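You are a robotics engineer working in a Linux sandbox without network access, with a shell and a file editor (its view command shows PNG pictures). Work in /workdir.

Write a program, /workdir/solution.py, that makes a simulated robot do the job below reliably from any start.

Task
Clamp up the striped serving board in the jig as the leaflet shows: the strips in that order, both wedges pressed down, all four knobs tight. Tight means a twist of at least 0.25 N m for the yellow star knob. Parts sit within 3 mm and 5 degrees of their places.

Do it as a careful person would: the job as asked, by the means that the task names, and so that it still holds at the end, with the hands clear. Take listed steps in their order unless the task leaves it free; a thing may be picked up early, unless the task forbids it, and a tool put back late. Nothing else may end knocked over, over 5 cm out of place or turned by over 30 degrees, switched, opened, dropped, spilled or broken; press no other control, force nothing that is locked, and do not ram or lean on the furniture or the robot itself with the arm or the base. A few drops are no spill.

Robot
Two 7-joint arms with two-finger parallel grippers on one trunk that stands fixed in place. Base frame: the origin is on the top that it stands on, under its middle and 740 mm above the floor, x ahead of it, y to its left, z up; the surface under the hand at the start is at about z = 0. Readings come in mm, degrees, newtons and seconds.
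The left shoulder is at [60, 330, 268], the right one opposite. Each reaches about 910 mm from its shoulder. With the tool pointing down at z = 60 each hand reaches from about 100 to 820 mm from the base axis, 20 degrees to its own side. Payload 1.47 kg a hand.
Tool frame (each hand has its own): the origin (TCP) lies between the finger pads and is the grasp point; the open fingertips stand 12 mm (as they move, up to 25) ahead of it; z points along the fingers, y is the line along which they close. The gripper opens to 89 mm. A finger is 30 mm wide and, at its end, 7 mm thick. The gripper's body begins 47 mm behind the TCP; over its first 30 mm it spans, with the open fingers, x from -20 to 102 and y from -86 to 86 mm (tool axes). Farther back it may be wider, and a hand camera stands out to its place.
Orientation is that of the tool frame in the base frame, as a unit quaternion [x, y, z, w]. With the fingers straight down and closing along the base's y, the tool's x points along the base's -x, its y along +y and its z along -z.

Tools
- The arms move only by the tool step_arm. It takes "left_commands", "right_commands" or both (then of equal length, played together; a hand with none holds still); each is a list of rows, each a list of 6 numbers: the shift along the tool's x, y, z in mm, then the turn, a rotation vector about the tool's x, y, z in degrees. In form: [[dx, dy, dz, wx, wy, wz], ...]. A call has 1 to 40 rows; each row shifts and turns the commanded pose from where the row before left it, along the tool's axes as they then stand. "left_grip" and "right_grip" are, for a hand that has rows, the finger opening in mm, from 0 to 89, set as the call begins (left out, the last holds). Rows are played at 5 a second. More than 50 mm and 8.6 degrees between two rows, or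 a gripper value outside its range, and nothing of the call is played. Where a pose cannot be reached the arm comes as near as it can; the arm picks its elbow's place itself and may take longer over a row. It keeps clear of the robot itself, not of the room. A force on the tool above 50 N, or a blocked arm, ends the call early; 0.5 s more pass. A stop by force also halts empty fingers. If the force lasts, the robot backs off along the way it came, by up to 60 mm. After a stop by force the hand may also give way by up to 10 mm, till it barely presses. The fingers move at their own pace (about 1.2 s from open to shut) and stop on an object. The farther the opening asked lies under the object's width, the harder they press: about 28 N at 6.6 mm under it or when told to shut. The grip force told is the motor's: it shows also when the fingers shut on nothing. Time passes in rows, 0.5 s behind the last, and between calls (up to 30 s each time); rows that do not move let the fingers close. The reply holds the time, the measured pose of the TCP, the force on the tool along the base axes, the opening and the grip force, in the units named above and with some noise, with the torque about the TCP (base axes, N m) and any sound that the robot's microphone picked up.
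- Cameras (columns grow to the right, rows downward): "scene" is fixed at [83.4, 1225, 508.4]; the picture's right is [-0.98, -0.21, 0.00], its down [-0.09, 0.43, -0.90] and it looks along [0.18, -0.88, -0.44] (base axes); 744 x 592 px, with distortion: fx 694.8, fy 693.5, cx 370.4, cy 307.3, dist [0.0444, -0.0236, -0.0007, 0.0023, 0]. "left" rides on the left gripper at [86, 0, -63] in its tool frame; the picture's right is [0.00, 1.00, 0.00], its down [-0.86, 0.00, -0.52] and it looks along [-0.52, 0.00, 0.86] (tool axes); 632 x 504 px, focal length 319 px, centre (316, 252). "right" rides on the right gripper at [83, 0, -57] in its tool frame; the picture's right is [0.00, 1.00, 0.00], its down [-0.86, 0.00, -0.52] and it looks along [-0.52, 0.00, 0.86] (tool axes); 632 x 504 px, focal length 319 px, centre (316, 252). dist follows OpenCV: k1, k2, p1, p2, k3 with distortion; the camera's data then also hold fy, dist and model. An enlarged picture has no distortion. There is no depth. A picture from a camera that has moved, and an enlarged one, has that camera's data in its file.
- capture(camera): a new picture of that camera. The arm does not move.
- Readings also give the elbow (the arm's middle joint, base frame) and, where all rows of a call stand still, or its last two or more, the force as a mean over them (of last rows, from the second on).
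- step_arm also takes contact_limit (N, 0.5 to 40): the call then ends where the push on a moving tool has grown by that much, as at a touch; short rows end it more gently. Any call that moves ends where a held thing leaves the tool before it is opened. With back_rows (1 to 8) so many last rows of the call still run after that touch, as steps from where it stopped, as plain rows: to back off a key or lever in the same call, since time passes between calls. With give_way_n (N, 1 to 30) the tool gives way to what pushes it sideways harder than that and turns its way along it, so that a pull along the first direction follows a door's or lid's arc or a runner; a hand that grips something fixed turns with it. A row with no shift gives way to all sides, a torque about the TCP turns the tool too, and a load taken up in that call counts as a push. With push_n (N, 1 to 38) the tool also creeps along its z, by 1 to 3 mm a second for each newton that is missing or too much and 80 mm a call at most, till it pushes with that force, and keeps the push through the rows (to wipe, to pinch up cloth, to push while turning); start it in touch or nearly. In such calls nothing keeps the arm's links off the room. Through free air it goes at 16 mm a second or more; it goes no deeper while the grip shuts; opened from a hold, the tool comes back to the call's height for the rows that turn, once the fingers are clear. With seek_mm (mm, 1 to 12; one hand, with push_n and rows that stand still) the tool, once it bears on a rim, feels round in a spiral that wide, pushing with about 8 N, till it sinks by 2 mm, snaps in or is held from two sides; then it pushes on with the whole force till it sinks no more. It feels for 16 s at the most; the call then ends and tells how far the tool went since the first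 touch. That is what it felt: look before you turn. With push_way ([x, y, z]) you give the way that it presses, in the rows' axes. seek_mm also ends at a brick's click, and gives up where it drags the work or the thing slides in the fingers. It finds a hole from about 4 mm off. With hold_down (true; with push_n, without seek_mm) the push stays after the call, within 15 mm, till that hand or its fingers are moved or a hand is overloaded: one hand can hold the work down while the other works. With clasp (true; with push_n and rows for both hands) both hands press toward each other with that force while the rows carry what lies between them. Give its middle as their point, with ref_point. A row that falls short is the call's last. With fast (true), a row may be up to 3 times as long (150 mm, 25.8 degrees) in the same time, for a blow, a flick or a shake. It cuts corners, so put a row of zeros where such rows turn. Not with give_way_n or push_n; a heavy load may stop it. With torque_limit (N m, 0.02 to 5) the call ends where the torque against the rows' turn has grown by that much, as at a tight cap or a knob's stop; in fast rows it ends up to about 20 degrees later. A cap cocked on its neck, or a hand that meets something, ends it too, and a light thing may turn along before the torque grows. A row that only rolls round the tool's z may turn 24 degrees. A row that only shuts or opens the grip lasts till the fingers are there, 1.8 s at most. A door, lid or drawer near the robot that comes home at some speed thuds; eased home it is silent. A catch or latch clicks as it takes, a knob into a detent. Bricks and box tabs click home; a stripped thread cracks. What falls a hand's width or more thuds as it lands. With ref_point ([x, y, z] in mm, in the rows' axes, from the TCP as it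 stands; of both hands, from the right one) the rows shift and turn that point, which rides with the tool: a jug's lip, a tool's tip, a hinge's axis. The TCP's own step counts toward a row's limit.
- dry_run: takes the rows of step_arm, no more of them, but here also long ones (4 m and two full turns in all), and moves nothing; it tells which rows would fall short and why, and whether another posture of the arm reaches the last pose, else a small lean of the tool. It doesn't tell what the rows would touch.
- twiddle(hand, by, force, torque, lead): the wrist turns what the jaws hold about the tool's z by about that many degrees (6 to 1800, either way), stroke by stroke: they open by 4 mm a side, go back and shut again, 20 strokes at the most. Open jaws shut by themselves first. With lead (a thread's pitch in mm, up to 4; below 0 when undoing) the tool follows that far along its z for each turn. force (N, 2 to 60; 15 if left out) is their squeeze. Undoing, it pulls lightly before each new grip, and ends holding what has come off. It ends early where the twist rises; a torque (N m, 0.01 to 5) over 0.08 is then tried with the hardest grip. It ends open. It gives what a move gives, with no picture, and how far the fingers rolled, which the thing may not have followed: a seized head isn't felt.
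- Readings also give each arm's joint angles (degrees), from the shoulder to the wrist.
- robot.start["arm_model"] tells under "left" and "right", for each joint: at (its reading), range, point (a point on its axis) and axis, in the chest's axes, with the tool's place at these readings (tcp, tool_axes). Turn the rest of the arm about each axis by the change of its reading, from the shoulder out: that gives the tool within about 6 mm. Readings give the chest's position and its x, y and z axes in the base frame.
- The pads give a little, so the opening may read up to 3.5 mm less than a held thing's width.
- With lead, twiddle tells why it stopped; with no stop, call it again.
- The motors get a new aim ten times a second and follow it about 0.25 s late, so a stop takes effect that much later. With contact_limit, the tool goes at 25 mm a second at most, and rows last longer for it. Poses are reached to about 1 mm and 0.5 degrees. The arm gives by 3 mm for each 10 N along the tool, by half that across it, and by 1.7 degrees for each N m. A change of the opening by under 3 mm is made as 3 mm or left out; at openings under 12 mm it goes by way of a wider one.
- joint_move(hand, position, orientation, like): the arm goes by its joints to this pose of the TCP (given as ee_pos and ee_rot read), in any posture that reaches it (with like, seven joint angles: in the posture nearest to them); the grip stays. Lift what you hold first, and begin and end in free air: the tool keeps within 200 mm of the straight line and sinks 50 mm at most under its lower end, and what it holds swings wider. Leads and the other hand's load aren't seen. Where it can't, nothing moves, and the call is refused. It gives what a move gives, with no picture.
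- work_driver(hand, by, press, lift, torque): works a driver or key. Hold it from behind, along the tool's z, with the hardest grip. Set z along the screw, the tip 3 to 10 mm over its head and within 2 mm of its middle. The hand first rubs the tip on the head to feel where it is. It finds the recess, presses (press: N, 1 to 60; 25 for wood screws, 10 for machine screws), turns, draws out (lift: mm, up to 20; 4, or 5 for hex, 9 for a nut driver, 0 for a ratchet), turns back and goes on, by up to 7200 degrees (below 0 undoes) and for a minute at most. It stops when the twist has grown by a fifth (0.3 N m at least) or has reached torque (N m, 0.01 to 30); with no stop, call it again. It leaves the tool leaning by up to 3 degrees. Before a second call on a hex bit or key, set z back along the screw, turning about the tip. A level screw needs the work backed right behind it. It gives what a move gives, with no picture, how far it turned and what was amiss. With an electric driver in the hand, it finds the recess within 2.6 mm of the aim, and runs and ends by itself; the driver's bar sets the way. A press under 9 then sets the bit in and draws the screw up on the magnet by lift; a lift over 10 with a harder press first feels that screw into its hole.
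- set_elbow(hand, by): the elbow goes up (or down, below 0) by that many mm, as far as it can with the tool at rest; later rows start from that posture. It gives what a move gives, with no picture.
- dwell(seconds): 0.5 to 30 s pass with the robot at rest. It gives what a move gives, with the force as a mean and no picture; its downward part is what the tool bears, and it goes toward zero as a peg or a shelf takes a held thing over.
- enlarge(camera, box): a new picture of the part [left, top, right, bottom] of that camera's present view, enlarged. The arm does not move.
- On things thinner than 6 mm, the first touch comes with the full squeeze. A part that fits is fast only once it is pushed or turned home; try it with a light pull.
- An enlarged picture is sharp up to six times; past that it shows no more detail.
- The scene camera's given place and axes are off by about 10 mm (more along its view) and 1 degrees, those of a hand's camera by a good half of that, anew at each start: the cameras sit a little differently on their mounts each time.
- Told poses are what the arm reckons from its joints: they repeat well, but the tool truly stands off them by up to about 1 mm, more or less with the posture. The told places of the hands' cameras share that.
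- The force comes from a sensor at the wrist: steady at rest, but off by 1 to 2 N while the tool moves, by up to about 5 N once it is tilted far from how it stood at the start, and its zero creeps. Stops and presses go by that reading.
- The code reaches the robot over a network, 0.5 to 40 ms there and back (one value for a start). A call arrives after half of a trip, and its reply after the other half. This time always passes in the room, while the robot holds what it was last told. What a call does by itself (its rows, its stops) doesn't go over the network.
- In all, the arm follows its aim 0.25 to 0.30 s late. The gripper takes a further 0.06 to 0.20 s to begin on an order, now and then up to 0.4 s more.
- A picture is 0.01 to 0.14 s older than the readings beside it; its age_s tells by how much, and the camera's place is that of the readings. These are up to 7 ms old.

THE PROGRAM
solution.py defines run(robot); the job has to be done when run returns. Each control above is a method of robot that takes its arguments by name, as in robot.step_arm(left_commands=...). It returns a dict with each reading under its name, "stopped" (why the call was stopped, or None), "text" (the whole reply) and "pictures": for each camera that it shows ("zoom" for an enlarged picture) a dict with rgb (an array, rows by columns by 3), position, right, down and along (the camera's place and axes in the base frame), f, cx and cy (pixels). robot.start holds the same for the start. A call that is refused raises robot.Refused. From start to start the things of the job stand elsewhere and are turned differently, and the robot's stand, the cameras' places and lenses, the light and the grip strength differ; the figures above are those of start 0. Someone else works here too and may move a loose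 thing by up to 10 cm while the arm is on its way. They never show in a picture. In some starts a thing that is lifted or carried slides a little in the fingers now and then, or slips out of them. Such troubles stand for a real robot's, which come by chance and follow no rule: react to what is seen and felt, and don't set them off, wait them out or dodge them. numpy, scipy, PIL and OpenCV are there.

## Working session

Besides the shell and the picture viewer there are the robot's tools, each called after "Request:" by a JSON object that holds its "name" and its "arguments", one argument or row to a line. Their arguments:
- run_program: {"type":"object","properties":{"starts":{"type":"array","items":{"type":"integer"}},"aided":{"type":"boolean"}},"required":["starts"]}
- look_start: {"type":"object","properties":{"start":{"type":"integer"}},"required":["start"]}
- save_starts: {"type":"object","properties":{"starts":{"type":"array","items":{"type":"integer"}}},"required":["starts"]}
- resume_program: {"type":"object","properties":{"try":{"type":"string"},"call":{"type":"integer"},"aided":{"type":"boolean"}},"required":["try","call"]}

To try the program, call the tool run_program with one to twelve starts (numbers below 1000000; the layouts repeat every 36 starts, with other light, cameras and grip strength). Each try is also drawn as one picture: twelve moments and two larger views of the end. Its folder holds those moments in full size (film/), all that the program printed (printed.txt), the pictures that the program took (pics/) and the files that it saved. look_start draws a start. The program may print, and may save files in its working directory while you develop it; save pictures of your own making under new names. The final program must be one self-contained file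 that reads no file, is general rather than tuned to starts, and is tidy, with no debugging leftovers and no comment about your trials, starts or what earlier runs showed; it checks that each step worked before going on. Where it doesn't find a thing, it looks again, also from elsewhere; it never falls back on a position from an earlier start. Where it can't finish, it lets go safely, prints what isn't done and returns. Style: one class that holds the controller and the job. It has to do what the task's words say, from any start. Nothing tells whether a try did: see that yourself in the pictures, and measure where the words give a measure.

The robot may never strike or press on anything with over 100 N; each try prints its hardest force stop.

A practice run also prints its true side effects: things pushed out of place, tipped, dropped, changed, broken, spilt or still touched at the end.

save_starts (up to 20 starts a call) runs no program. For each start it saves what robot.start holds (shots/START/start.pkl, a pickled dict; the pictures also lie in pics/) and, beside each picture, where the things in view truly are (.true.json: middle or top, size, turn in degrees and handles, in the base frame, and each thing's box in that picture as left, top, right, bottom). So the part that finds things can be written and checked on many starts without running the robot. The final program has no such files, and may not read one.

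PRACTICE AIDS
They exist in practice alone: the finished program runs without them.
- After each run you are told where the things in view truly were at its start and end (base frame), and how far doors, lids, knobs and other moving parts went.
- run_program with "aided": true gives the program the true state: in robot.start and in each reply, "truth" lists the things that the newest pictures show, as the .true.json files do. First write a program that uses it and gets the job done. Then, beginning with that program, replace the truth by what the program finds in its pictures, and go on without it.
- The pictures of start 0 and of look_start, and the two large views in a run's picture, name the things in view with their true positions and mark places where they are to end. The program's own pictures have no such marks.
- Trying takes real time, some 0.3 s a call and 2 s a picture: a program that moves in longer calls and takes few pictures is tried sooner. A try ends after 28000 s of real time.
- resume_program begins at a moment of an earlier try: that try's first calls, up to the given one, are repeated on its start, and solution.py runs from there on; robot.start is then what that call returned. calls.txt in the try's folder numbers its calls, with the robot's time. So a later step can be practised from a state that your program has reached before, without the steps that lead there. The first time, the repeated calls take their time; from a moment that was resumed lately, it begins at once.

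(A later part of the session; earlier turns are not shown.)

View /tmp/a.jpg

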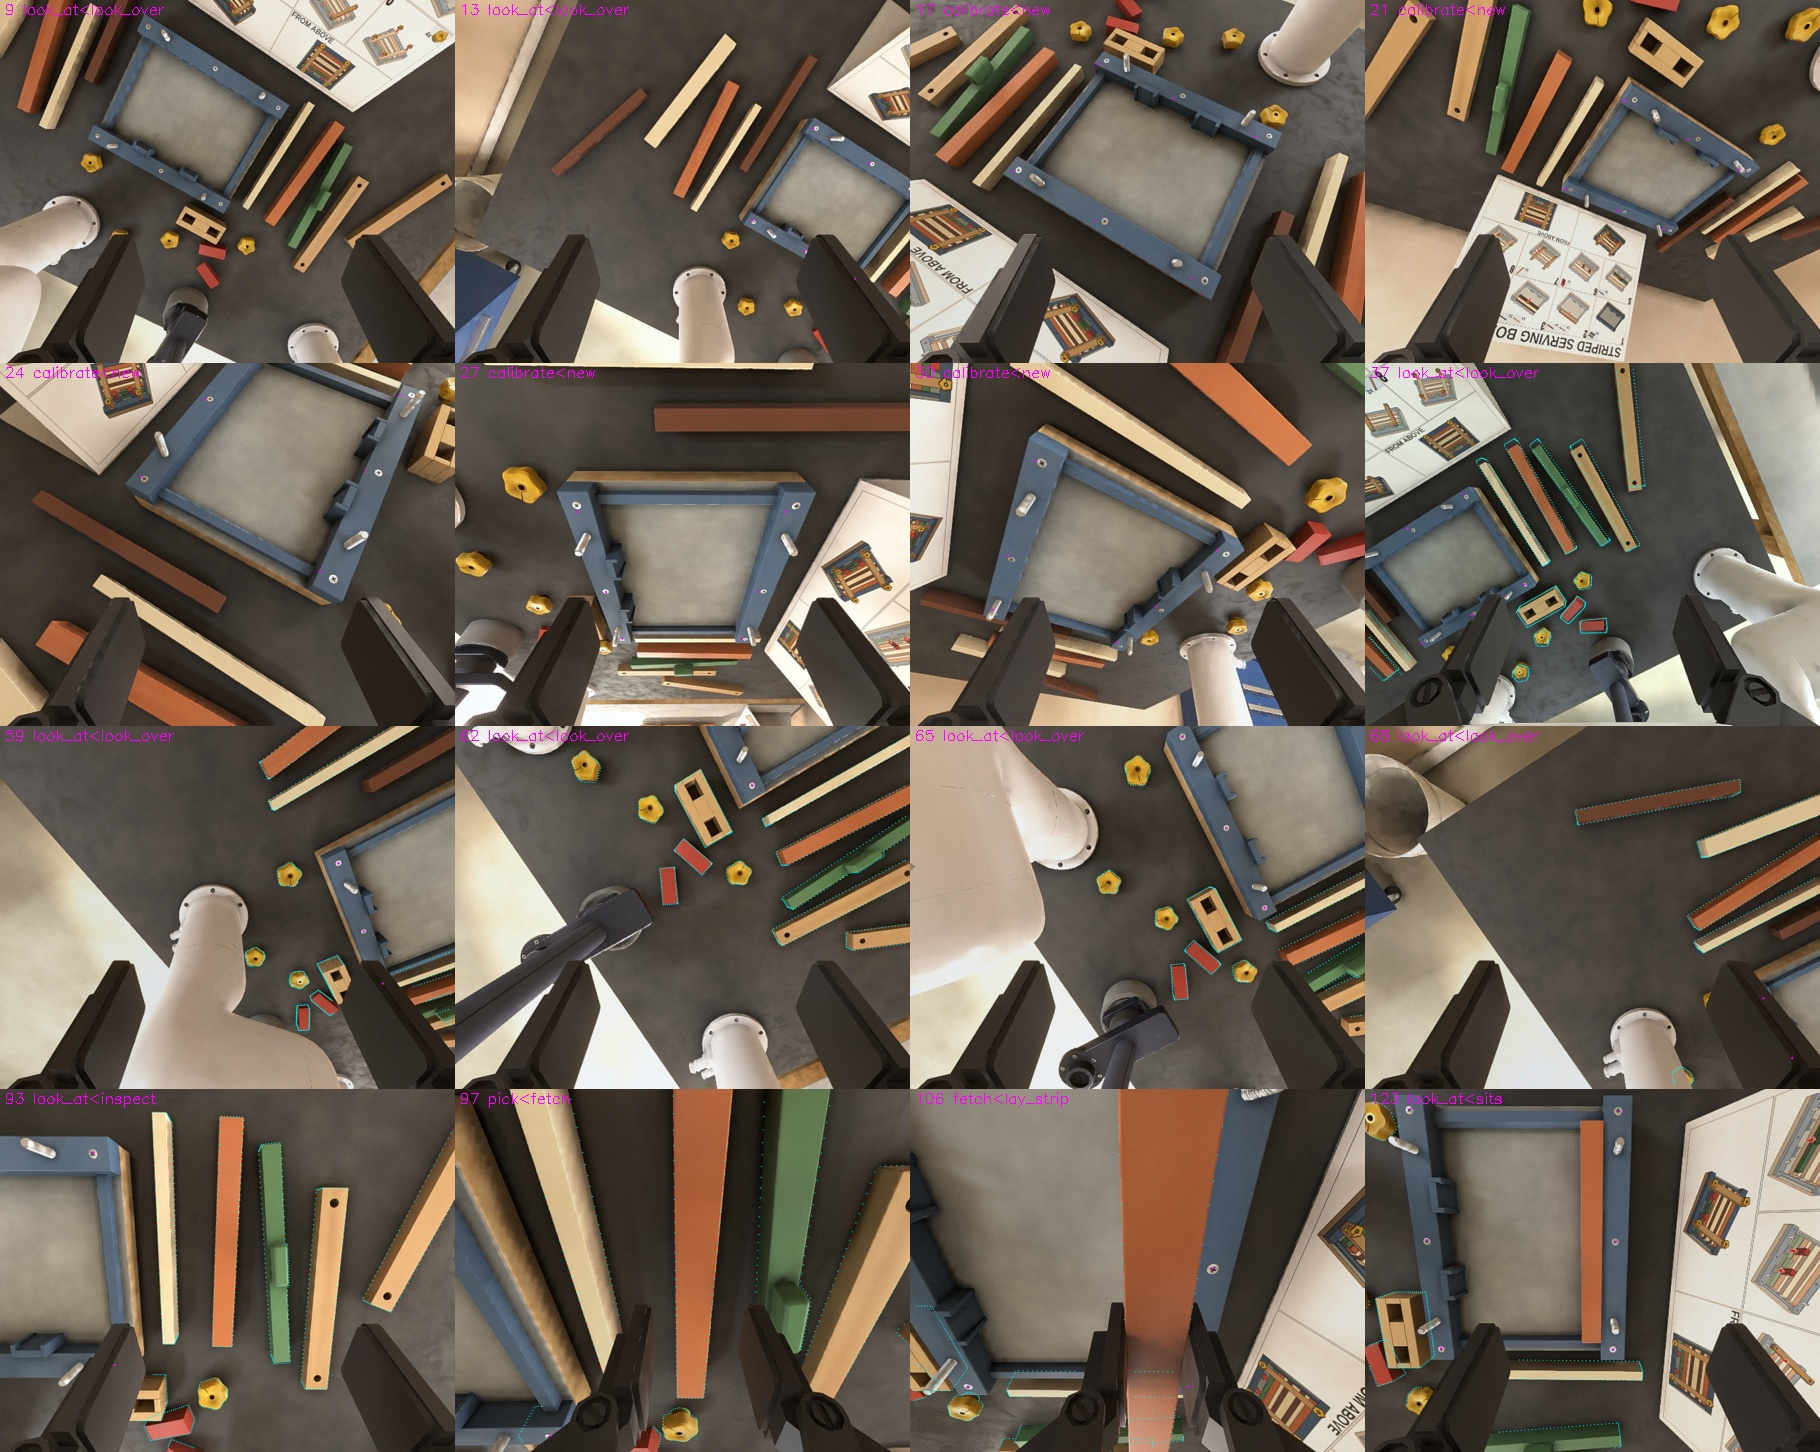

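```bash
cd /workdir; ls; wc -l src/*.py dev/*.py; cat /tmp/plan.txt | cut -c1-260 | tail -40; ps aux | grep t_plan | head
```

```text
dev
pics
runs
shots
solution.py
src
start0
  110 src/a_geometry.py
   79 src/b_robot.py
  120 src/c_things.py
  175 src/d_views.py
  161 src/e_parts.py
   82 src/f_plans.py
  651 src/g_job.py
   40 dev/cal0.py
   81 dev/hook.py
   18 dev/kin.py
   29 dev/meas.py
   38 dev/meas2.py
   13 dev/mont.py
   15 dev/mv.py
   42 dev/off.py
   17 dev/sv.py
   37 dev/t_det.py
   25 dev/t_jig.py
   34 dev/t_plan.py
   10 dev/tab.py
   52 dev/xlib.py
   49 dev/ylib.py
 1878 total
0 l1 l1 l1 l1 l1 l1 l1 l0 r7/52 rRELAY9/23 l1 r1 r0 l0 r1 - 55s
1 l1 l1 l1 l1 l1 l1 r1 r0 l5/37 rRELAY7/8 r1 r1 r0 r0 r0 - 20s
2 l1 l1 l1 l1 l1 l1 l1 l0 l4/37 r4/37 r1 r1 r0 l0 rRELAY4/15 - 22s
3 l1 l1 l1 l1 l2 l1/15 l1 l0 l5/37 lRELAY8/8 l1 r1 r0 l2 lRELAY6/30 - 23s
4 l1 l1 l1 l1 l1 l1 l1 l0 l4/37 rRELAY7/8 r1 r1 l3 rRELAY3/15 rRELAY4/15 - 30s
5 l1 l1 l1 l1 l1 l1 l1 l0 lRELAY7/7 - l1 r1 rRELAY4/15 lRELAY4/15 rRELAY5/30 - 36s
6 l1 l1 l1 l1 r1 r1 r1 r0 l5/37 lRELAY7/7 r1 r1 r0 r0 lRELAY6/30 - 23s
7 l1 l1 l1 l1 l1 l2 l1 l0 lRELAY8/8 rRELAY9/23 r1 r1 l0 r0 lRELAY5/30 - 26s
8 l1 l1 l1 l1 l1 l1 l1 l0 l4/37 rRELAY7/8 l1 r1 r1 l1 r2 - 21s
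agent     3538  0.0  0.0   4320  2660 ?        S    14:31   0:00 grep t_plan
```

```bash
cd /workdir; cat src/a_geometry.py src/b_robot.py src/c_things.py
```

```text
"""Clamp up a striped serving board in its jig with two arms and their hand cameras.

Lengths are in mm, angles in degrees; a pose is a 4 x 4 matrix.
"""
from itertools import product
from types import SimpleNamespace as Record

import cv2
import numpy as np
from scipy.optimize import least_squares
from scipy.spatial import ConvexHull
from scipy.spatial.transform import Rotation

HANDS = ("left", "right")
inv = np.linalg.inv
norm = np.linalg.norm


# ---------------------------------------------------------------- poses and boxes

def pose(rot, pos):
    rot = np.asarray(rot, float)
    out = np.zeros(rot.shape[:-2] + (4, 4))
    out[..., :3, :3], out[..., :3, 3], out[..., 3, 3] = rot, pos, 1
    return out


def shift(x=0.0, y=0.0, z=0.0):
    return pose(np.eye(3), (x, y, z))


def turn(x=0.0, y=0.0, z=0.0):
    return pose(Rotation.from_rotvec((x, y, z), degrees=True).as_matrix(), 0)


def twist(six):
    """The pose for a shift and a rotation vector."""
    return shift(*six[:3]) @ turn(*six[3:])


def untwist(frame):
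    return np.r_[frame[:3, 3], Rotation.from_matrix(frame[:3, :3]).as_rotvec(degrees=True)]


def moved(frame, points):
    return np.asarray(points, float) @ frame[:3, :3].T + frame[:3, 3]


def raised(frames, height):
    return shift(z=height) @ frames


def apart(frame, other):
    """The distance and the angle between two poses."""
    change = untwist(inv(frame) @ other)
    return norm(change[:3]), norm(change[3:])


def downward(yaw=0.0, tilt=0.0):
    """Fingers down, the camera's side toward yaw; a tilt swings the fingers to that side."""
    return turn(z=yaw) @ turn(x=180) @ turn(y=tilt)


def block(x, y, z):
    """A box from its three ranges: the pose of its middle and its half sizes."""
    ranges = np.array([x, y, z], float)
    return shift(*ranges.mean(1)), np.ptp(ranges, axis=1) / 2


def post(x, y, radius, z):
    """An upright cylinder as four boxes that make an octagon."""
    middle, half = block((-radius, radius), (-0.42 * radius, 0.42 * radius), z)
    return [(shift(x, y) @ turn(z=a) @ middle, half) for a in (0, 45, 90, 135)]


def carried(frame, boxes):
    return [(frame @ middle, half) for middle, half in boxes]


def cube(half):
    return block(*[(-half, half)] * 3)


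def corners(box):
    return moved(box[0], np.array(list(product((-1, 1), repeat=3))) * box[1])


def clearance(frames, body, obstacles):
    """For each frame, how far the body's boxes stay from the obstacles (separating axes)."""
    frames = np.reshape(frames, (-1, 4, 4))
    least = np.full(len(frames), 60.0)
    if not (body and obstacles):
        return least
    here, a = frames[:, None] @ np.array([b[0] for b in body]), np.array([b[1] for b in body])
    there, b = inv(np.array([o[0] for o in obstacles])), np.array([o[1] for o in obstacles])
    offset = np.einsum("oij,nbj->nboi", there[:, :3], here[..., 3])
    near = norm(np.maximum(abs(offset) - b, 0), axis=-1) - norm(a, axis=1)[:, None] < 60
    n, i, k = np.nonzero(near)
    rot, offset = there[k, :3, :3] @ here[n, i, :3, :3], offset[n, i, k]
    own, other = rot.transpose(0, 2, 1), np.broadcast_to(np.eye(3), rot.shape)
    crossed = np.cross(own[:, :, None], other[:, None]).reshape(-1, 9, 3)
    axes = np.concatenate([own, other, crossed], 1)
    gap = (abs(axes @ offset[..., None]) - abs(axes @ rot) @ a[i, :, None]
           - abs(axes) @ b[k, :, None])[..., 0]
    length = norm(axes, axis=2)
    gap = np.where(length > 0.05, gap / np.maximum(length, 0.05), -np.inf)
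    np.minimum.at(least, n, gap.max(1, initial=-np.inf))
    return least


# ---------------------------------------------------------------- the robot

def fingertip(opening):
    """How far the fingertips stand ahead of the TCP; the fingers swing on 55 mm links."""
    return np.sqrt(55 ** 2 - (opening / 2 - 9) ** 2) - 30


def hand_boxes(opening):
    """Finger plates, their ribs and hinges, then knuckles, body, camera and wrist."""
    tip, pad, knuckle = fingertip(opening), opening / 2, 54 + 0.36 * opening
    fingers = [block((-wide, wide), (side * pad, side * (pad + thick)), (tip - far, tip - near))
               for wide, thick, near, far in ((15, 7.2, 0, 40), (10, 13.3, 8, 40), (15, 22, 40, 60))
               for side in (-1, 1)]
    return fingers + [block((-15, 15), (-knuckle, knuckle), (-72, -35)),
                      block((-35, 35), (-53, 53), (-150, -47)),
                      block((-60, 75), (-20, 20), (-135, -80)),
                      block((66, 108), (-20, 20), (-95, -50)),
                      block((-42, 42), (-42, 42), (-290, -150))]


def stand_boxes(shoulders):
    """The two arms' columns and the mast between them."""
    boxes = post(0, 0, 47, (0, 50)) + [block((-120, 50), (-26, 26), (50, 118))]
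    boxes += carried(shift(z=100) @ turn(y=-18), [block((-22, 22), (-22, 22), (0, 900))])
    for x, y, z in shoulders:
        boxes += post(x, y, 64, (0, 12)) + post(x, y, 48, (12, z + 50))
    return boxes


def forward(arm, joints):
    """Tool poses, joint points and joint axes for many postures."""
    angles = np.radians(np.atleast_2d(joints) - arm.at)
    rot, pos = np.tile(np.eye(3), (len(angles), 1, 1)), np.zeros((len(angles), 3))
    points, axes = [], []
    for point, axis, angle in zip(arm.point, arm.axis, angles.T[:, :, None, None]):
        points.append(rot @ point + pos)
        axes.append(rot @ axis)
        skew = np.cross(np.eye(3), axis)
        rot = rot @ (np.eye(3) + np.sin(angle) * skew + (1 - np.cos(angle)) * skew @ skew)
        pos = points[-1] - rot @ point
    return pose(rot, pos) @ arm.tool, np.stack(points, 1), np.stack(axes, 1)


def natural_posture(arm, goals):
    """A first guess with the elbow up, the arm facing the wrist and the hand turned as asked."""
    wrist = goals[:, :3, 3] - 247 * goals[:, :3, 2] - arm.point[0]
    joints = np.tile([0.0, -10, 0, 120, 0, 60, 0], (len(goals), 1))
    joints[:, 0] = np.degrees(np.arctan2(wrist[:, 1], wrist[:, 0])) * arm.axis[0, 2]
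    tool, _, axes = forward(arm, joints)
    rest = tool[:, :3, :3].transpose(0, 2, 1) @ goals[:, :3, :3]
    roll = np.arctan2(rest[:, 1, 0] - rest[:, 0, 1], rest[:, 0, 0] + rest[:, 1, 1])
    joints[:, 6] = np.degrees(roll) * np.sign((axes[:, 6] * tool[:, :3, 2]).sum(1))
    return joints


def inverse(arm, goals, seeds=None):
    """Postures for many tool poses, and what each costs (infinite if out of reach)."""
    goals = np.reshape(goals, (-1, 4, 4))
    joints = natural_posture(arm, goals) if seeds is None else np.zeros((len(goals), 7)) + seeds
    low, high = arm.range[:, 0] + 4, arm.range[:, 1] - 4
    for step in range(45):
        joints = np.clip(joints, low, high)
        tool, points, axes = forward(arm, joints)
        swing = Rotation.from_matrix(goals[:, :3, :3] @ tool[:, :3, :3].transpose(0, 2, 1))
        miss = np.c_[goals[:, :3, 3] - tool[:, :3, 3], 200 * swing.as_rotvec()]
        jac = np.concatenate([np.cross(axes, tool[:, None, :3, 3] - points), 200 * axes], 2)
        cramped = np.maximum(joints - high + 25, 0) + np.minimum(joints - low - 25, 0)
        wish = -np.radians(0.4 * cramped + joints * [0, 0, 0.25, 0, 0.05, 0, 0]) * (step < 36)
        rest = miss - np.einsum("njk,nj->nk", jac, wish)
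        pull = np.linalg.solve(jac.transpose(0, 2, 1) @ jac + 40 * np.eye(6), rest[..., None])
        change = np.degrees(wish + (jac @ pull)[..., 0])
        joints = joints + change / np.maximum(abs(change).max(1, keepdims=True) / 20, 1)
    stretch = norm(points[:, 4] - points[:, 0], axis=1)
    cost = (((cramped / 25) ** 2).sum(1) + (joints[:, 2] / 90) ** 2 + (joints[:, 4] / 150) ** 2
            + np.maximum(1 - abs(joints[:, 5]) / 20, 0) + np.maximum(stretch - 600, 0) / 30)
    good = (norm(miss, axis=1) < 1) & (stretch < 642) & (points[:, 3, 2] > 200)
    return np.clip(joints, low, high), np.where(good, cost, np.inf)




# ---------------------------------------------------------------- the jig and the parts

# The jig's frame lies on the table under its middle, with y toward the fixed fence.
FLOOR, FENCE, BOARD, STUD_TOP, PITCH = 28.0, 93.0, 53.0, 79.0, 1.25
SCREWS = np.array([(x, y, 50.5) for x in (-135, 0, 135) for y in (-108, 108)])
STUDS = [(x, y) for x in (-96, 96) for y in (-108, 108)]
GUIDES = (-50, 50)
JIG = ([block((-150, 150), (-123, 123), (0, FLOOR))]
       + [block((-150, 150), (s * FENCE, s * 123), (FLOOR, 50.5)) for s in (-1, 1)]
       + [block((s * 128, s * 140), (-FENCE, FENCE), (FLOOR, 38)) for s in (-1, 1)]
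       + [block((x - 18, x + 18), (-FENCE, -79), (FLOOR, 58)) for x in GUIDES]
       + [block((x - 4, x + 4), (y - 4, y + 4), (50, STUD_TOP)) for x, y in STUDS])


def ring(radii, angles, z):
    angles = np.radians(angles)
    return np.c_[radii * np.cos(angles), radii * np.sin(angles), np.full(len(angles), z)]


def knob_solids():
    """The hub and five lobes, one of them along y."""
    spread = np.arange(-36, 37, 12)
    radii = 18.2 + 1.6 * np.cos(np.radians(5 * spread))
    solids = [np.vstack([ring(10.5, np.arange(0, 360, 30), z) for z in (-11, -3)])]
    for lobe in range(90, 450, 72):
        levels = [ring(radii * share, lobe + spread, z)
                  for share, z in ((1, -3), (1, 9), (0.9, 11))]
        solids.append(np.vstack(levels + [(0, 0, -3), (0, 0, 11)]))
    return solids


def stack_planes(solids):
    """The planes of several convex solids, repeated to one length."""
    longest = max(map(len, solids))
    return np.array([np.resize(planes, (longest, 4)) for planes in solids])


def edge_samples(solids):
    """Points along the solids' edges with the edge's way and the normals of its two faces."""
    hulls, rows = [ConvexHull(solid) for solid in solids], []
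    for hull in hulls:
        for face, (corner, neighbours) in enumerate(zip(hull.simplices, hull.neighbors)):
            for k, other in enumerate(neighbours):
                first, second = hull.equations[[face, other], :3]
                if other < face or first @ second > 0.999:
                    continue
                start, end = hull.points[np.delete(corner, k)]
                length = norm(end - start)
                count = max(1, round(length / (6 if length > 100 else 3)))
                rows += [(start + (end - start) * (i + 0.5) / count, (end - start) / length,
                          first, second) for i in range(count)]
    planes = stack_planes([np.unique(hull.equations.round(4), axis=0) for hull in hulls])
    rows = np.array(rows)
    outside = rows[:, 0] + 0.3 * (rows[:, 2] + rows[:, 3])
    buried = (np.einsum("skj,nj->nsk", planes[..., :3], outside) + planes[..., 3] < 0).all(2).any(1)
    return rows[~buried], planes


def grasps(sections, boxes):
    """Tool poses round each section (its frame closes along y), with widths and costs."""
    rows = []
    for section, width, cost in sections:
        ways = list(product(range(0, 360, 15), (6, 2, -2, -6), (0, 180)))
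        frames = np.array([section @ turn(y=angle) @ downward(camera)
                           @ shift(z=depth - fingertip(width)) for angle, depth, camera in ways])
        free = clearance(frames, hand_boxes(width + 8), boxes) > 1
        rows += [(frame, width, cost + (6 - way[1]) / 8)
                 for frame, way, good in zip(frames, ways, free) if good]
    return Record(**{name: np.array([row[k] for row in rows])
                     for k, name in enumerate(("frame", "width", "cost"))})


def part_kind(name, colour, count, boxes, rests, twins, sections, solids=None):
    """Rests are the ways it can lie on the table, twins the turns that leave it the same."""
    solids = solids or [corners(box) for box in boxes]
    points = np.vstack(solids)
    edges, planes = edge_samples(solids)
    return Record(name=name, colour=colour, count=count, boxes=boxes, points=points, edges=edges,
                  planes=planes, twins=twins, grasps=grasps(sections, boxes),
                  size=np.ptp(points, axis=0),
                  rests=[shift(z=-moved(rest, points)[:, 2].min()) @ rest for rest in rests])


def bar_kind(name, colour, count, length, width, height):
    box = shift(), np.array([length, width, height]) / 2
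    sections = [(shift(x) @ turn(x=roll), across, abs(x) / 90)
                for x in (0, -45, 45, -80, 80) for roll, across in ((0, width), (90, height))]
    return part_kind(name, colour, count, [box], [shift(), turn(x=90)],
                     [shift(), turn(z=180), turn(x=180), turn(y=180)], sections)


CHERRY = bar_kind("cherry strip", "cherry", 2, 250, 24, 25)
NARROW = bar_kind("narrow maple strip", "maple", 2, 250, 14, 25)
WALNUT = bar_kind("walnut strip", "walnut", 2, 250, 18, 25)
WIDE = bar_kind("wide maple strip", "maple", 1, 250, 28, 25)
OAK = bar_kind("oak bar", "oak", 2, 248, 28, 18)
PRESSURE_BAR = part_kind(
    "pressure bar", "green", 1,
    [block((-125, 125), (-10, 10), (-12, 12)), block((-22.5, 22.5), (-7, 7), (12, 32))],
    [shift(), turn(x=90)], [shift(), turn(z=180)],
    [(shift(z=23), 14, 0)] + [(shift(x) @ turn(x=roll), across, 1) for x in (-60, 60)
                              for roll, across in ((0, 20), (90, 24))])
WEDGE = part_kind(
    "wedge", "red", 2,
    [block((-12, 12), (-11.5, 11.5), (0, 30)), block((-12, 12), (-7.3, 11.5), (-30, 0))],
    [turn(x=82), turn(x=-90), shift(), turn(x=180), turn(y=90), turn(y=-90)], [shift()],
    [(shift(0, 3, z) @ turn(z=90), 24, cost) for z, cost in ((14, 0), (20, 0.3), (0, 0.3))]
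    + [(shift(0, 3, 0) @ turn(x=90), 60, 1)],
    [np.array([(x, y, z) for x in (-12, 12)
               for y, z in ((11.5, 30), (11.5, -30), (-3.1, -30), (-11.5, 30))])])
KNOB = part_kind(
    "knob", "yellow", 4, post(0, 0, 18, (-3, 11)) + post(0, 0, 10.5, (-11, -3)),
    [shift(), turn(x=180), turn(x=90)], [turn(z=a) for a in range(0, 360, 72)],
    [(shift(z=4) @ turn(z=a), 35.5, 0) for a in range(0, 360, 72)], knob_solids())
STAND = part_kind("wedge stand", "oak", 1, [block((-50, 50), (-22, 22), (-15, 15))],
                  [shift()], [shift(), turn(z=180)], [])
KINDS = (CHERRY, NARROW, WALNUT, WIDE, OAK, PRESSURE_BAR, WEDGE, KNOB, STAND)
STRIPS = (CHERRY, NARROW, WALNUT, WIDE, WALNUT, NARROW, CHERRY)
```

```bash
cd /workdir; cat src/d_views.py src/e_parts.py
```

```text
# ---------------------------------------------------------------- pictures

# Shades of each material: log red/green, log blue/green and log brightness, against the table's.
PALETTE = {
    "cherry": [(0.45, -0.34, 0.5), (0.46, -0.37, -0.3), (0.30, -0.14, 0.7)],
    "walnut": [(0.35, -0.19, 0.0), (0.34, -0.20, -0.7), (0.24, -0.09, 0.2)],
    "maple": [(0.02, -0.13, 1.05), (0.06, -0.16, 0.5), (0.07, -0.18, 0.0), (-0.07, -0.08, 1.15)],
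    "oak": [(0.16, -0.27, 0.8), (0.19, -0.34, -0.1), (0.11, -0.14, 0.9)],
    "green": [(-0.31, -0.27, 0.6), (-0.27, -0.31, -0.2), (-0.24, -0.12, 0.7)],
    "red": [(0.76, -0.14, 0.1), (0.79, -0.17, -0.7), (0.58, -0.07, 0.3)],
    "yellow": [(0.18, -0.90, 0.7), (0.2, -0.85, 0.0), (0.08, -0.58, 0.9)],
    "ground": [(0, 0, -0.8), (0, 0, -0.2), (0, 0, 0.3), (-0.05, 0.01, 0.8), (-0.06, 0.05, 1.2),
               (0.04, -0.06, -0.2), (-0.23, 0.24, 0.4), (-0.2, 0.22, -0.4)]}
FAMILIES = (("cherry", "walnut"), ("maple", "oak"), ("green",), ("red",), ("yellow",))


def make_view(picture, tool, mount, opening):
    """A hand camera's picture with its place, and how like each material its pixels look."""
    rgb = np.asarray(picture["rgb"], np.uint8)
    logs = np.log(cv2.GaussianBlur(rgb.astype(np.float32), (0, 0), 0.8) + 8)
    shade = np.dstack([logs[..., ::2] - logs[..., 1:2], logs[..., 1]])
    upper = shade[:2 * len(shade) // 3:4, ::4].reshape(-1, 3)
    grey = upper[(abs(upper - (0.06, -0.08, 4.35)) < (0.2, 0.2, 0.9)).all(1)]
    if len(grey):
        grey = grey[grey[:, 2] <= np.percentile(grey[:, 2], 70)]
    shade -= np.median(grey, axis=0) if len(grey) else np.float32((0.06, -0.08, 4.35))
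    red, blue, level = (np.ascontiguousarray(plane) for plane in shade.transpose(2, 0, 1))
    squares = {colour: np.min([(red - r) ** 2 + (blue - b) ** 2 + ((level - l) / 7) ** 2
                             for r, b, l in shades], 0) for colour, shades in PALETTE.items()}
    odds = {colour: 1 / (square + 0.002) ** 3 for colour, square in squares.items()}
    odds["maple"] += odds["ground"] * 9 * (logs[..., 1] > np.log(250))
    total = sum(odds.values()) / 255
    like = {family: sum(odds[colour] for colour in family) for family in FAMILIES}
    like = {key: (value / total).astype(np.uint8) for key, value in {**like, **odds}.items()}
    return Record(rgb=rgb, like=like, blue=blue - red, tool=tool, opening=opening,
                  camera=tool @ mount, focal=picture["f"],
                  centre=np.array([picture["cx"], picture["cy"]]) - 0.5)


def project(view, points):
    local = moved(inv(view.camera), points)
    return local[..., :2] / np.maximum(local[..., 2:], 1) * view.focal + view.centre


def onto(view, pixels, z):
    """Where the pixels' rays meet the level z."""
    flat = (np.asarray(pixels, float) - view.centre) / view.focal
    rays = flat @ view.camera[:3, :2].T + view.camera[:3, 2]
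    eye = view.camera[:3, 3]
    return eye + rays * (z - eye[2]) / np.minimum(rays[..., 2:], -0.01)


def sample(image, pixels):
    """The image at a table of pixel positions."""
    return cv2.remap(image, np.float32(pixels), None, cv2.INTER_LINEAR).astype(np.float32)


def within(view, pixels, margin=2):
    return ((pixels > margin) & (pixels < np.array(view.blue.shape[::-1]) - 1 - margin)).all(-1)


def grid(xs, ys, z):
    return np.stack(np.broadcast_arrays(xs[None, :], ys[:, None], z), -1)


def box_planes(boxes):
    normals = np.array([np.vstack([frame[:3, :3].T, -frame[:3, :3].T]) for frame, _ in boxes])
    middles = np.array([frame[:3, 3] for frame, _ in boxes])
    halves = np.array([np.tile(half, 2) for _, half in boxes])
    return np.dstack([normals, -np.einsum("bkj,bj->bk", normals, middles) - halves])


def hidden(eye, points, planes):
    """Which points have one of the convex solids between them and the eye."""
    start = planes[..., :3] @ eye + planes[..., 3]
    end = np.einsum("skj,nj->nsk", planes[..., :3], points) + planes[..., 3]
    share = start / np.where(abs(start - end) < 1e-9, 1e-9, start - end)
    enter = np.where(end < start, share, 0).max(2)
    leave = np.where(end >= start, share, 1).min(2)
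    return (np.maximum(enter, 0) < np.minimum(leave, 1)).any(1)


def own_hand(view):
    """The fingers and knuckles, a little enlarged, that stand in a hand camera's view."""
    return [(frame, half + 2) for frame, half in carried(view.tool, hand_boxes(view.opening)[:7])]


# ---------------------------------------------------------------- seeing the jig

def outline_jig(views, middle, reach, cell):
    """The jig's frame, to about a cell, from where its blue fences and rails lie."""
    xs, ys = (np.arange(m - r, m + r, cell) for m, r in zip(middle, reach))
    votes = seen = 0
    for view in views:
        pixels = project(view, grid(xs, ys, 46.0))
        votes = votes + sample((view.blue > 0.3).astype(np.float32), pixels)
        seen = seen + within(view, pixels)
    blue = (votes / np.maximum(seen, 1)).astype(np.float32)
    steps = np.arange(-200, 201, cell)
    best, frame = 0.35, None
    for yaw in np.arange(0, 180, cell / 2):
        x, y, _ = abs(moved(turn(z=-yaw), grid(steps, steps, 0.0))).transpose(2, 0, 1)
        shape = (x < 150) & (y < 123) & ((y > FENCE) | (x > 127) & (x < 140))
        weights = np.where(shape, 1 / shape.sum(), -1 / (~shape).sum()).astype(np.float32)
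        _, score, _, (column, row) = cv2.minMaxLoc(cv2.matchTemplate(blue, weights, cv2.TM_CCORR))
        if score > best:
            best, frame = score, shift(xs[column] + 200, ys[row] + 200) @ turn(z=yaw)
    return frame


def guides_side(views, jig):
    """Positive if the wedge guides show on the side where the frame has them."""
    spots = np.array([[(x + dx, side * -y, 56) for x in GUIDES for dx in (-15.5, 15.5)
                       for y in (82, 85, 88)] for side in (1, -1)])
    blue = sum(sample(np.clip(view.blue, 0, 0.4), project(view, moved(jig, spots)))
               for view in views)
    return blue[0].mean() - blue[1].mean()


def find_screws(view, jig, slack, covers=()):
    """The numbers and pixels of those of the fences' screw heads that the view shows."""
    steps = np.arange(-slack - 9, slack + 9.1, 0.5)
    radius = norm(grid(steps, steps, 0.0), axis=2)
    core = radius[2 * slack:-2 * slack, 2 * slack:-2 * slack]
    head = (core > 4).astype(np.float32)
    planes = box_planes(own_hand(view) + list(covers))
    numbers, pixels = [], []
    for number, screw in enumerate(SCREWS):
        rim = moved(jig, screw + ring(7.0, np.arange(0, 360, 60), 0.5))
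        if (not within(view, project(view, rim)).all()
                or hidden(view.camera[:3, 3], rim, planes).any()):
            continue
        patch = sample(view.blue, project(view, moved(jig, screw + grid(steps, steps, 0.0))))
        match = cv2.matchTemplate(patch, head, cv2.TM_CCOEFF_NORMED)
        _, score, _, (column, row) = cv2.minMaxLoc(match)
        if score > 0.6 and 0 < min(column, row) and max(column, row) < len(match) - 1:
            offsets = grid(steps[18:-18], steps[18:-18], 0.0)
            near = norm(offsets - offsets[row, column], axis=2) < 3
            offset = np.average(offsets[near], 0, np.maximum(match[near] - 0.8 * score, 0))
            numbers.append(number)
            pixels.append(project(view, moved(jig, screw + offset)))
    return numbers, np.reshape(pixels, (-1, 2))


def fit_screws(views, jig, mount, slack, covers=()):
    """The jig's frame, the camera's mount (if one is given) and how many screws agree."""
    found = [find_screws(view, jig, slack, covers) for view in views]

    def misses(change):
        frame = jig @ shift(*change[:2]) @ turn(z=change[2])
        out = []
        for view, (numbers, pixels) in zip(views, found):
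            if mount is not None:
                view.camera = view.tool @ mount @ twist(change[3:])
            out.append((project(view, moved(frame, SCREWS[numbers])) - pixels).ravel())
        return np.concatenate(out + [change / (30, 30, 10, 20, 20, 20, 2, 2, 2)])

    change = least_squares(misses, np.zeros(9), loss="soft_l1", f_scale=0.4).x
    change = least_squares(misses, change, loss="cauchy", f_scale=0.6).x
    agreed = (norm(misses(change)[:-9].reshape(-1, 2), axis=1) < 1.5).sum()
    return (jig @ shift(*change[:2]) @ turn(z=change[2]),
            None if mount is None else mount @ twist(change[3:]), agreed)


def find_leaflet(view, jig):
    """The bright leaflet behind the jig as a box that leans back from its foot."""
    xs = np.arange(140, 330, 3.0) + jig[0, 3]
    pixels = project(view, grid(xs, np.arange(-100, 101, 10.0) + jig[1, 3], 0.0))
    shown = within(view, pixels)
    brightness = np.ma.median(np.ma.array(sample(view.rgb, pixels).min(2), mask=~shown), axis=0)
    bright = (brightness > 0.8 * brightness.max()).filled(True)
    foot = shift(xs[bright.argmax()] - 6, jig[1, 3]) @ turn(y=24)
    return carried(foot, [block((0, 200), (-250, 250), (0, 305))])


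# ---------------------------------------------------------------- seeing the parts

LYING = (15, 15, 0.3, 0.2, 0.2, 10)


def family(kind):
    return next(group for group in FAMILIES if kind.colour in group)


def silhouette(kind, frame, view, planes):
    """The outline's points that the view shows, their outward normals, and their share of all."""
    eye = moved(inv(frame), view.camera[:3, 3])
    points, way, first, second = kind.edges.transpose(1, 0, 2)
    sight = eye - points
    rim = (first * sight).sum(1) * (second * sight).sum(1) < 0
    points, normals = points[rim], np.cross(way[rim], sight[rim])
    normals *= np.sign((normals * (first + second)[rim]).sum(1))[:, None]
    normals /= norm(normals, axis=1)[:, None] + 1e-9
    if len(kind.planes) > 1:
        beside = points + 0.5 * normals
        outer = ~hidden(eye, 2 * beside - eye, kind.planes)
        points, normals = points[outer], normals[outer]
    points, normals = moved(frame, points), normals @ frame[:3, :3].T
    shown = within(view, project(view, points), 5)
    sight = view.camera[:3, 3] - points
    beside = points + normals + 2 * sight / norm(sight, axis=1)[:, None]
    shown[shown] = ~hidden(view.camera[:3, 3], beside[shown], planes)
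    return points[shown], normals[shown], shown.mean()


def find_edges(kind, view, points, normals, reach):
    """For each outline point: how far out the picture has the edge, how clear, and mm a pixel."""
    pixel = moved(inv(view.camera), points)[:, 2:] / view.focal
    steps = np.linspace(-1, 1, 33)
    offsets = steps * np.maximum(reach, 3 * pixel)
    stride = np.maximum(pixel, reach / 16)

    def profile(image, strides):
        along = (offsets + strides * stride)[..., None] * normals[:, None]
        return sample(image, project(view, points[:, None] + along))

    like = view.like[family(kind)]
    drop = (np.maximum(profile(like, -1), profile(like, -2.5))
            - np.minimum(profile(like, 2.5), profile(like, 4))) / 255
    inner, outer = profile(view.rgb, -0.7), profile(view.rgb, 0.7)
    change = norm(inner - outer, axis=2) / ((inner + outer).mean(2) + 120)
    strength = np.clip(drop, 0.02, 0.6) * change * np.exp(-steps ** 2 / 2)
    best = strength.argmax(1)
    weight = np.maximum(strength - 0.7 * strength.max(1, keepdims=True), 0) + 1e-12
    weight *= abs(np.arange(len(steps)) - best[:, None]) <= 4
    clear = np.clip(4 * drop[np.arange(len(best)), best] - 0.4, 0, 1)
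    return np.average(offsets, 1, weight), clear, pixel[:, 0]


def fit_part(kind, frame, views, covers, reach, play=LYING, axes=np.eye(3)):
    """Draws a part's outline onto the edges in the views; play is how far it may be off.

    Its score is high if edges pin it down every way, its agreement if none speak against it.
    """
    planes = [box_planes(own_hand(view) + covers) for view in views]
    total, stiffness, glare = np.zeros(6), 1 / np.array(play, float) ** 2, 0.3
    for span in [s for s in (14, 9, 6, 4, 2.5) if s <= reach] + [1.5, 1.5]:
        rows = []
        for view, screen in zip(views, planes):
            points, normals, _ = silhouette(kind, frame, view, screen)
            if len(points) > 3:
                lever = np.radians(np.cross(points - frame[:3, 3], normals))
                rows.append((np.c_[normals @ axes, lever @ axes],
                             *find_edges(kind, view, points, normals, span)))
        if not rows:
            return Record(kind=kind, frame=frame, score=0.0, agreement=0.0)
        slopes, offset, clear, pixel = (np.concatenate(column) for column in zip(*rows))
        left = offset - glare * pixel
        for width in (1, 0.4, 0.2):
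            weight = clear / (1 + (left / np.maximum(width * span, 0.7 * pixel)) ** 2) / pixel ** 2
            step = np.linalg.solve(slopes.T * weight @ slopes + np.diag(stiffness),
                                   slopes.T * weight @ (offset - glare * pixel) - stiffness * total)
            glare = np.clip(np.median((offset - slopes @ step) / pixel), -0.3, 0.9)
            left = offset - glare * pixel - slopes @ step
        total += step
        frame = pose((turn(*axes @ step[3:]) @ frame)[:3, :3], frame[:3, 3] + axes @ step[:3])
    agree = clear * np.exp(-(left / (pixel + 0.25)) ** 2 / 2)
    flat = slopes[:, np.argsort(stiffness[:3])[:2]]
    shown, agreed = flat.T @ flat + np.eye(2), flat.T * agree @ flat
    score, agreement = (np.sqrt(abs(np.linalg.eigvals(inv(shown) @ found)).min() * agree.mean())
                        for found in (agreed, agreed + np.eye(2)))
    return Record(kind=kind, frame=frame, score=score, agreement=agreement)


def face_pixels(kind, frame, view, covers):
    """Pixels a little inside a part's outline."""
    points, normals, _ = silhouette(kind, frame, view, box_planes(own_hand(view) + covers))
    return project(view, points - 5 * normals)


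def resemblance(kind, frame, views, covers):
    """How well a part's inside matches its kind, 0 to 1: its shade, and holes in oak bars only."""
    shades, holes = [], []
    for view in views:
        pixels = face_pixels(kind, frame, view, covers)[None]
        if pixels.size:
            shades.append(sample(view.like[kind.colour], pixels).mean() / 255)
        if kind in (OAK, WIDE) and abs(frame[2, 2]) > 0.8:
            top = np.sign(frame[2, 2]) * kind.size[2] / 2
            for end in (-1, 1):
                spots = moved(frame, [(end * x, 0, top) for x in (108, 96, 119)])
                pixels = project(view, spots)
                if within(view, pixels).all() and not hidden(
                        view.camera[:3, 3], spots, box_planes(own_hand(view) + covers)).any():
                    hole, *wood = sample(view.rgb, pixels[None])[0].mean(1)
                    holes.append((hole < 0.75 * min(wood)) == (kind is OAK))
    return float(np.mean(holes or shades or [0]))


def blobs(view, group, covers):
    """Outlines of the patches of a colour family that no cover accounts for."""
    mask = np.uint8(view.like[group] > 127)
    for box in covers:
        if (moved(inv(view.camera), corners(box))[:, 2] > 10).all():
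            hull = cv2.convexHull(np.int32(project(view, corners((box[0], box[1] + 2))).round()))
            cv2.fillConvexPoly(mask, hull, 0)
    mask = cv2.morphologyEx(mask, cv2.MORPH_OPEN, np.ones((5, 5), np.uint8))
    return [line[:, 0] for line in cv2.findContours(mask, cv2.RETR_EXTERNAL, cv2.CHAIN_APPROX_NONE)[0]]


def guesses(kind, view, outline, ground):
    """Frames in which a part of this kind, lying at the ground's level, could make the outline."""
    frames = []
    for rest in kind.rests:
        size = np.ptp(moved(rest, kind.points), axis=0)
        spots = onto(view, outline, ground + size[2] / 2)
        middle, sides, yaw = cv2.minAreaRect(np.float32(spots[:, :2]))
        if not 0.55 * size[:2].max() < max(sides) < 2.3 * size[:2].max() or min(sides) < 8:
            continue
        for quarter in range(4):
            spare = (np.roll(sides, quarter) - size[:2]) / 2
            turned = shift(*middle, ground) @ turn(z=yaw + 90 * quarter)
            if size.max() < 100:
                frames.append(turned @ rest)
            elif (sides[0] > sides[1]) == (quarter % 2 == 0):
                ways = [(-s, s) if abs(s) > limit else (0,) for s, limit in zip(spare, (10, 14))]
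                frames += [turned @ shift(x, y) @ rest for x, y in product(*ways)]
    unlike = []
    for frame in frames:
        if all(abs(frame - other @ twin).max() > 0.1 for other in unlike for twin in kind.twins):
            unlike.append(frame)
    return unlike


def best_fit(choices, views, covers, reach):
    """The best of several (kind, frame) guesses after fitting; usual rests are a little favoured."""
    fits = [fit_part(kind, frame, views, covers, reach) for kind, frame in choices]
    for fit in fits:
        fit.rank = fit.score
        if fit.score > 0.3:
            usual = max((fit.frame @ twin)[2, :3] @ fit.kind.rests[0][2, :3]
                        for twin in fit.kind.twins) > 0.995
            fit.rank += 0.25 * resemblance(fit.kind, fit.frame, views, covers) + 0.1 * usual
    return max(fits, key=lambda fit: fit.rank, default=None)
```

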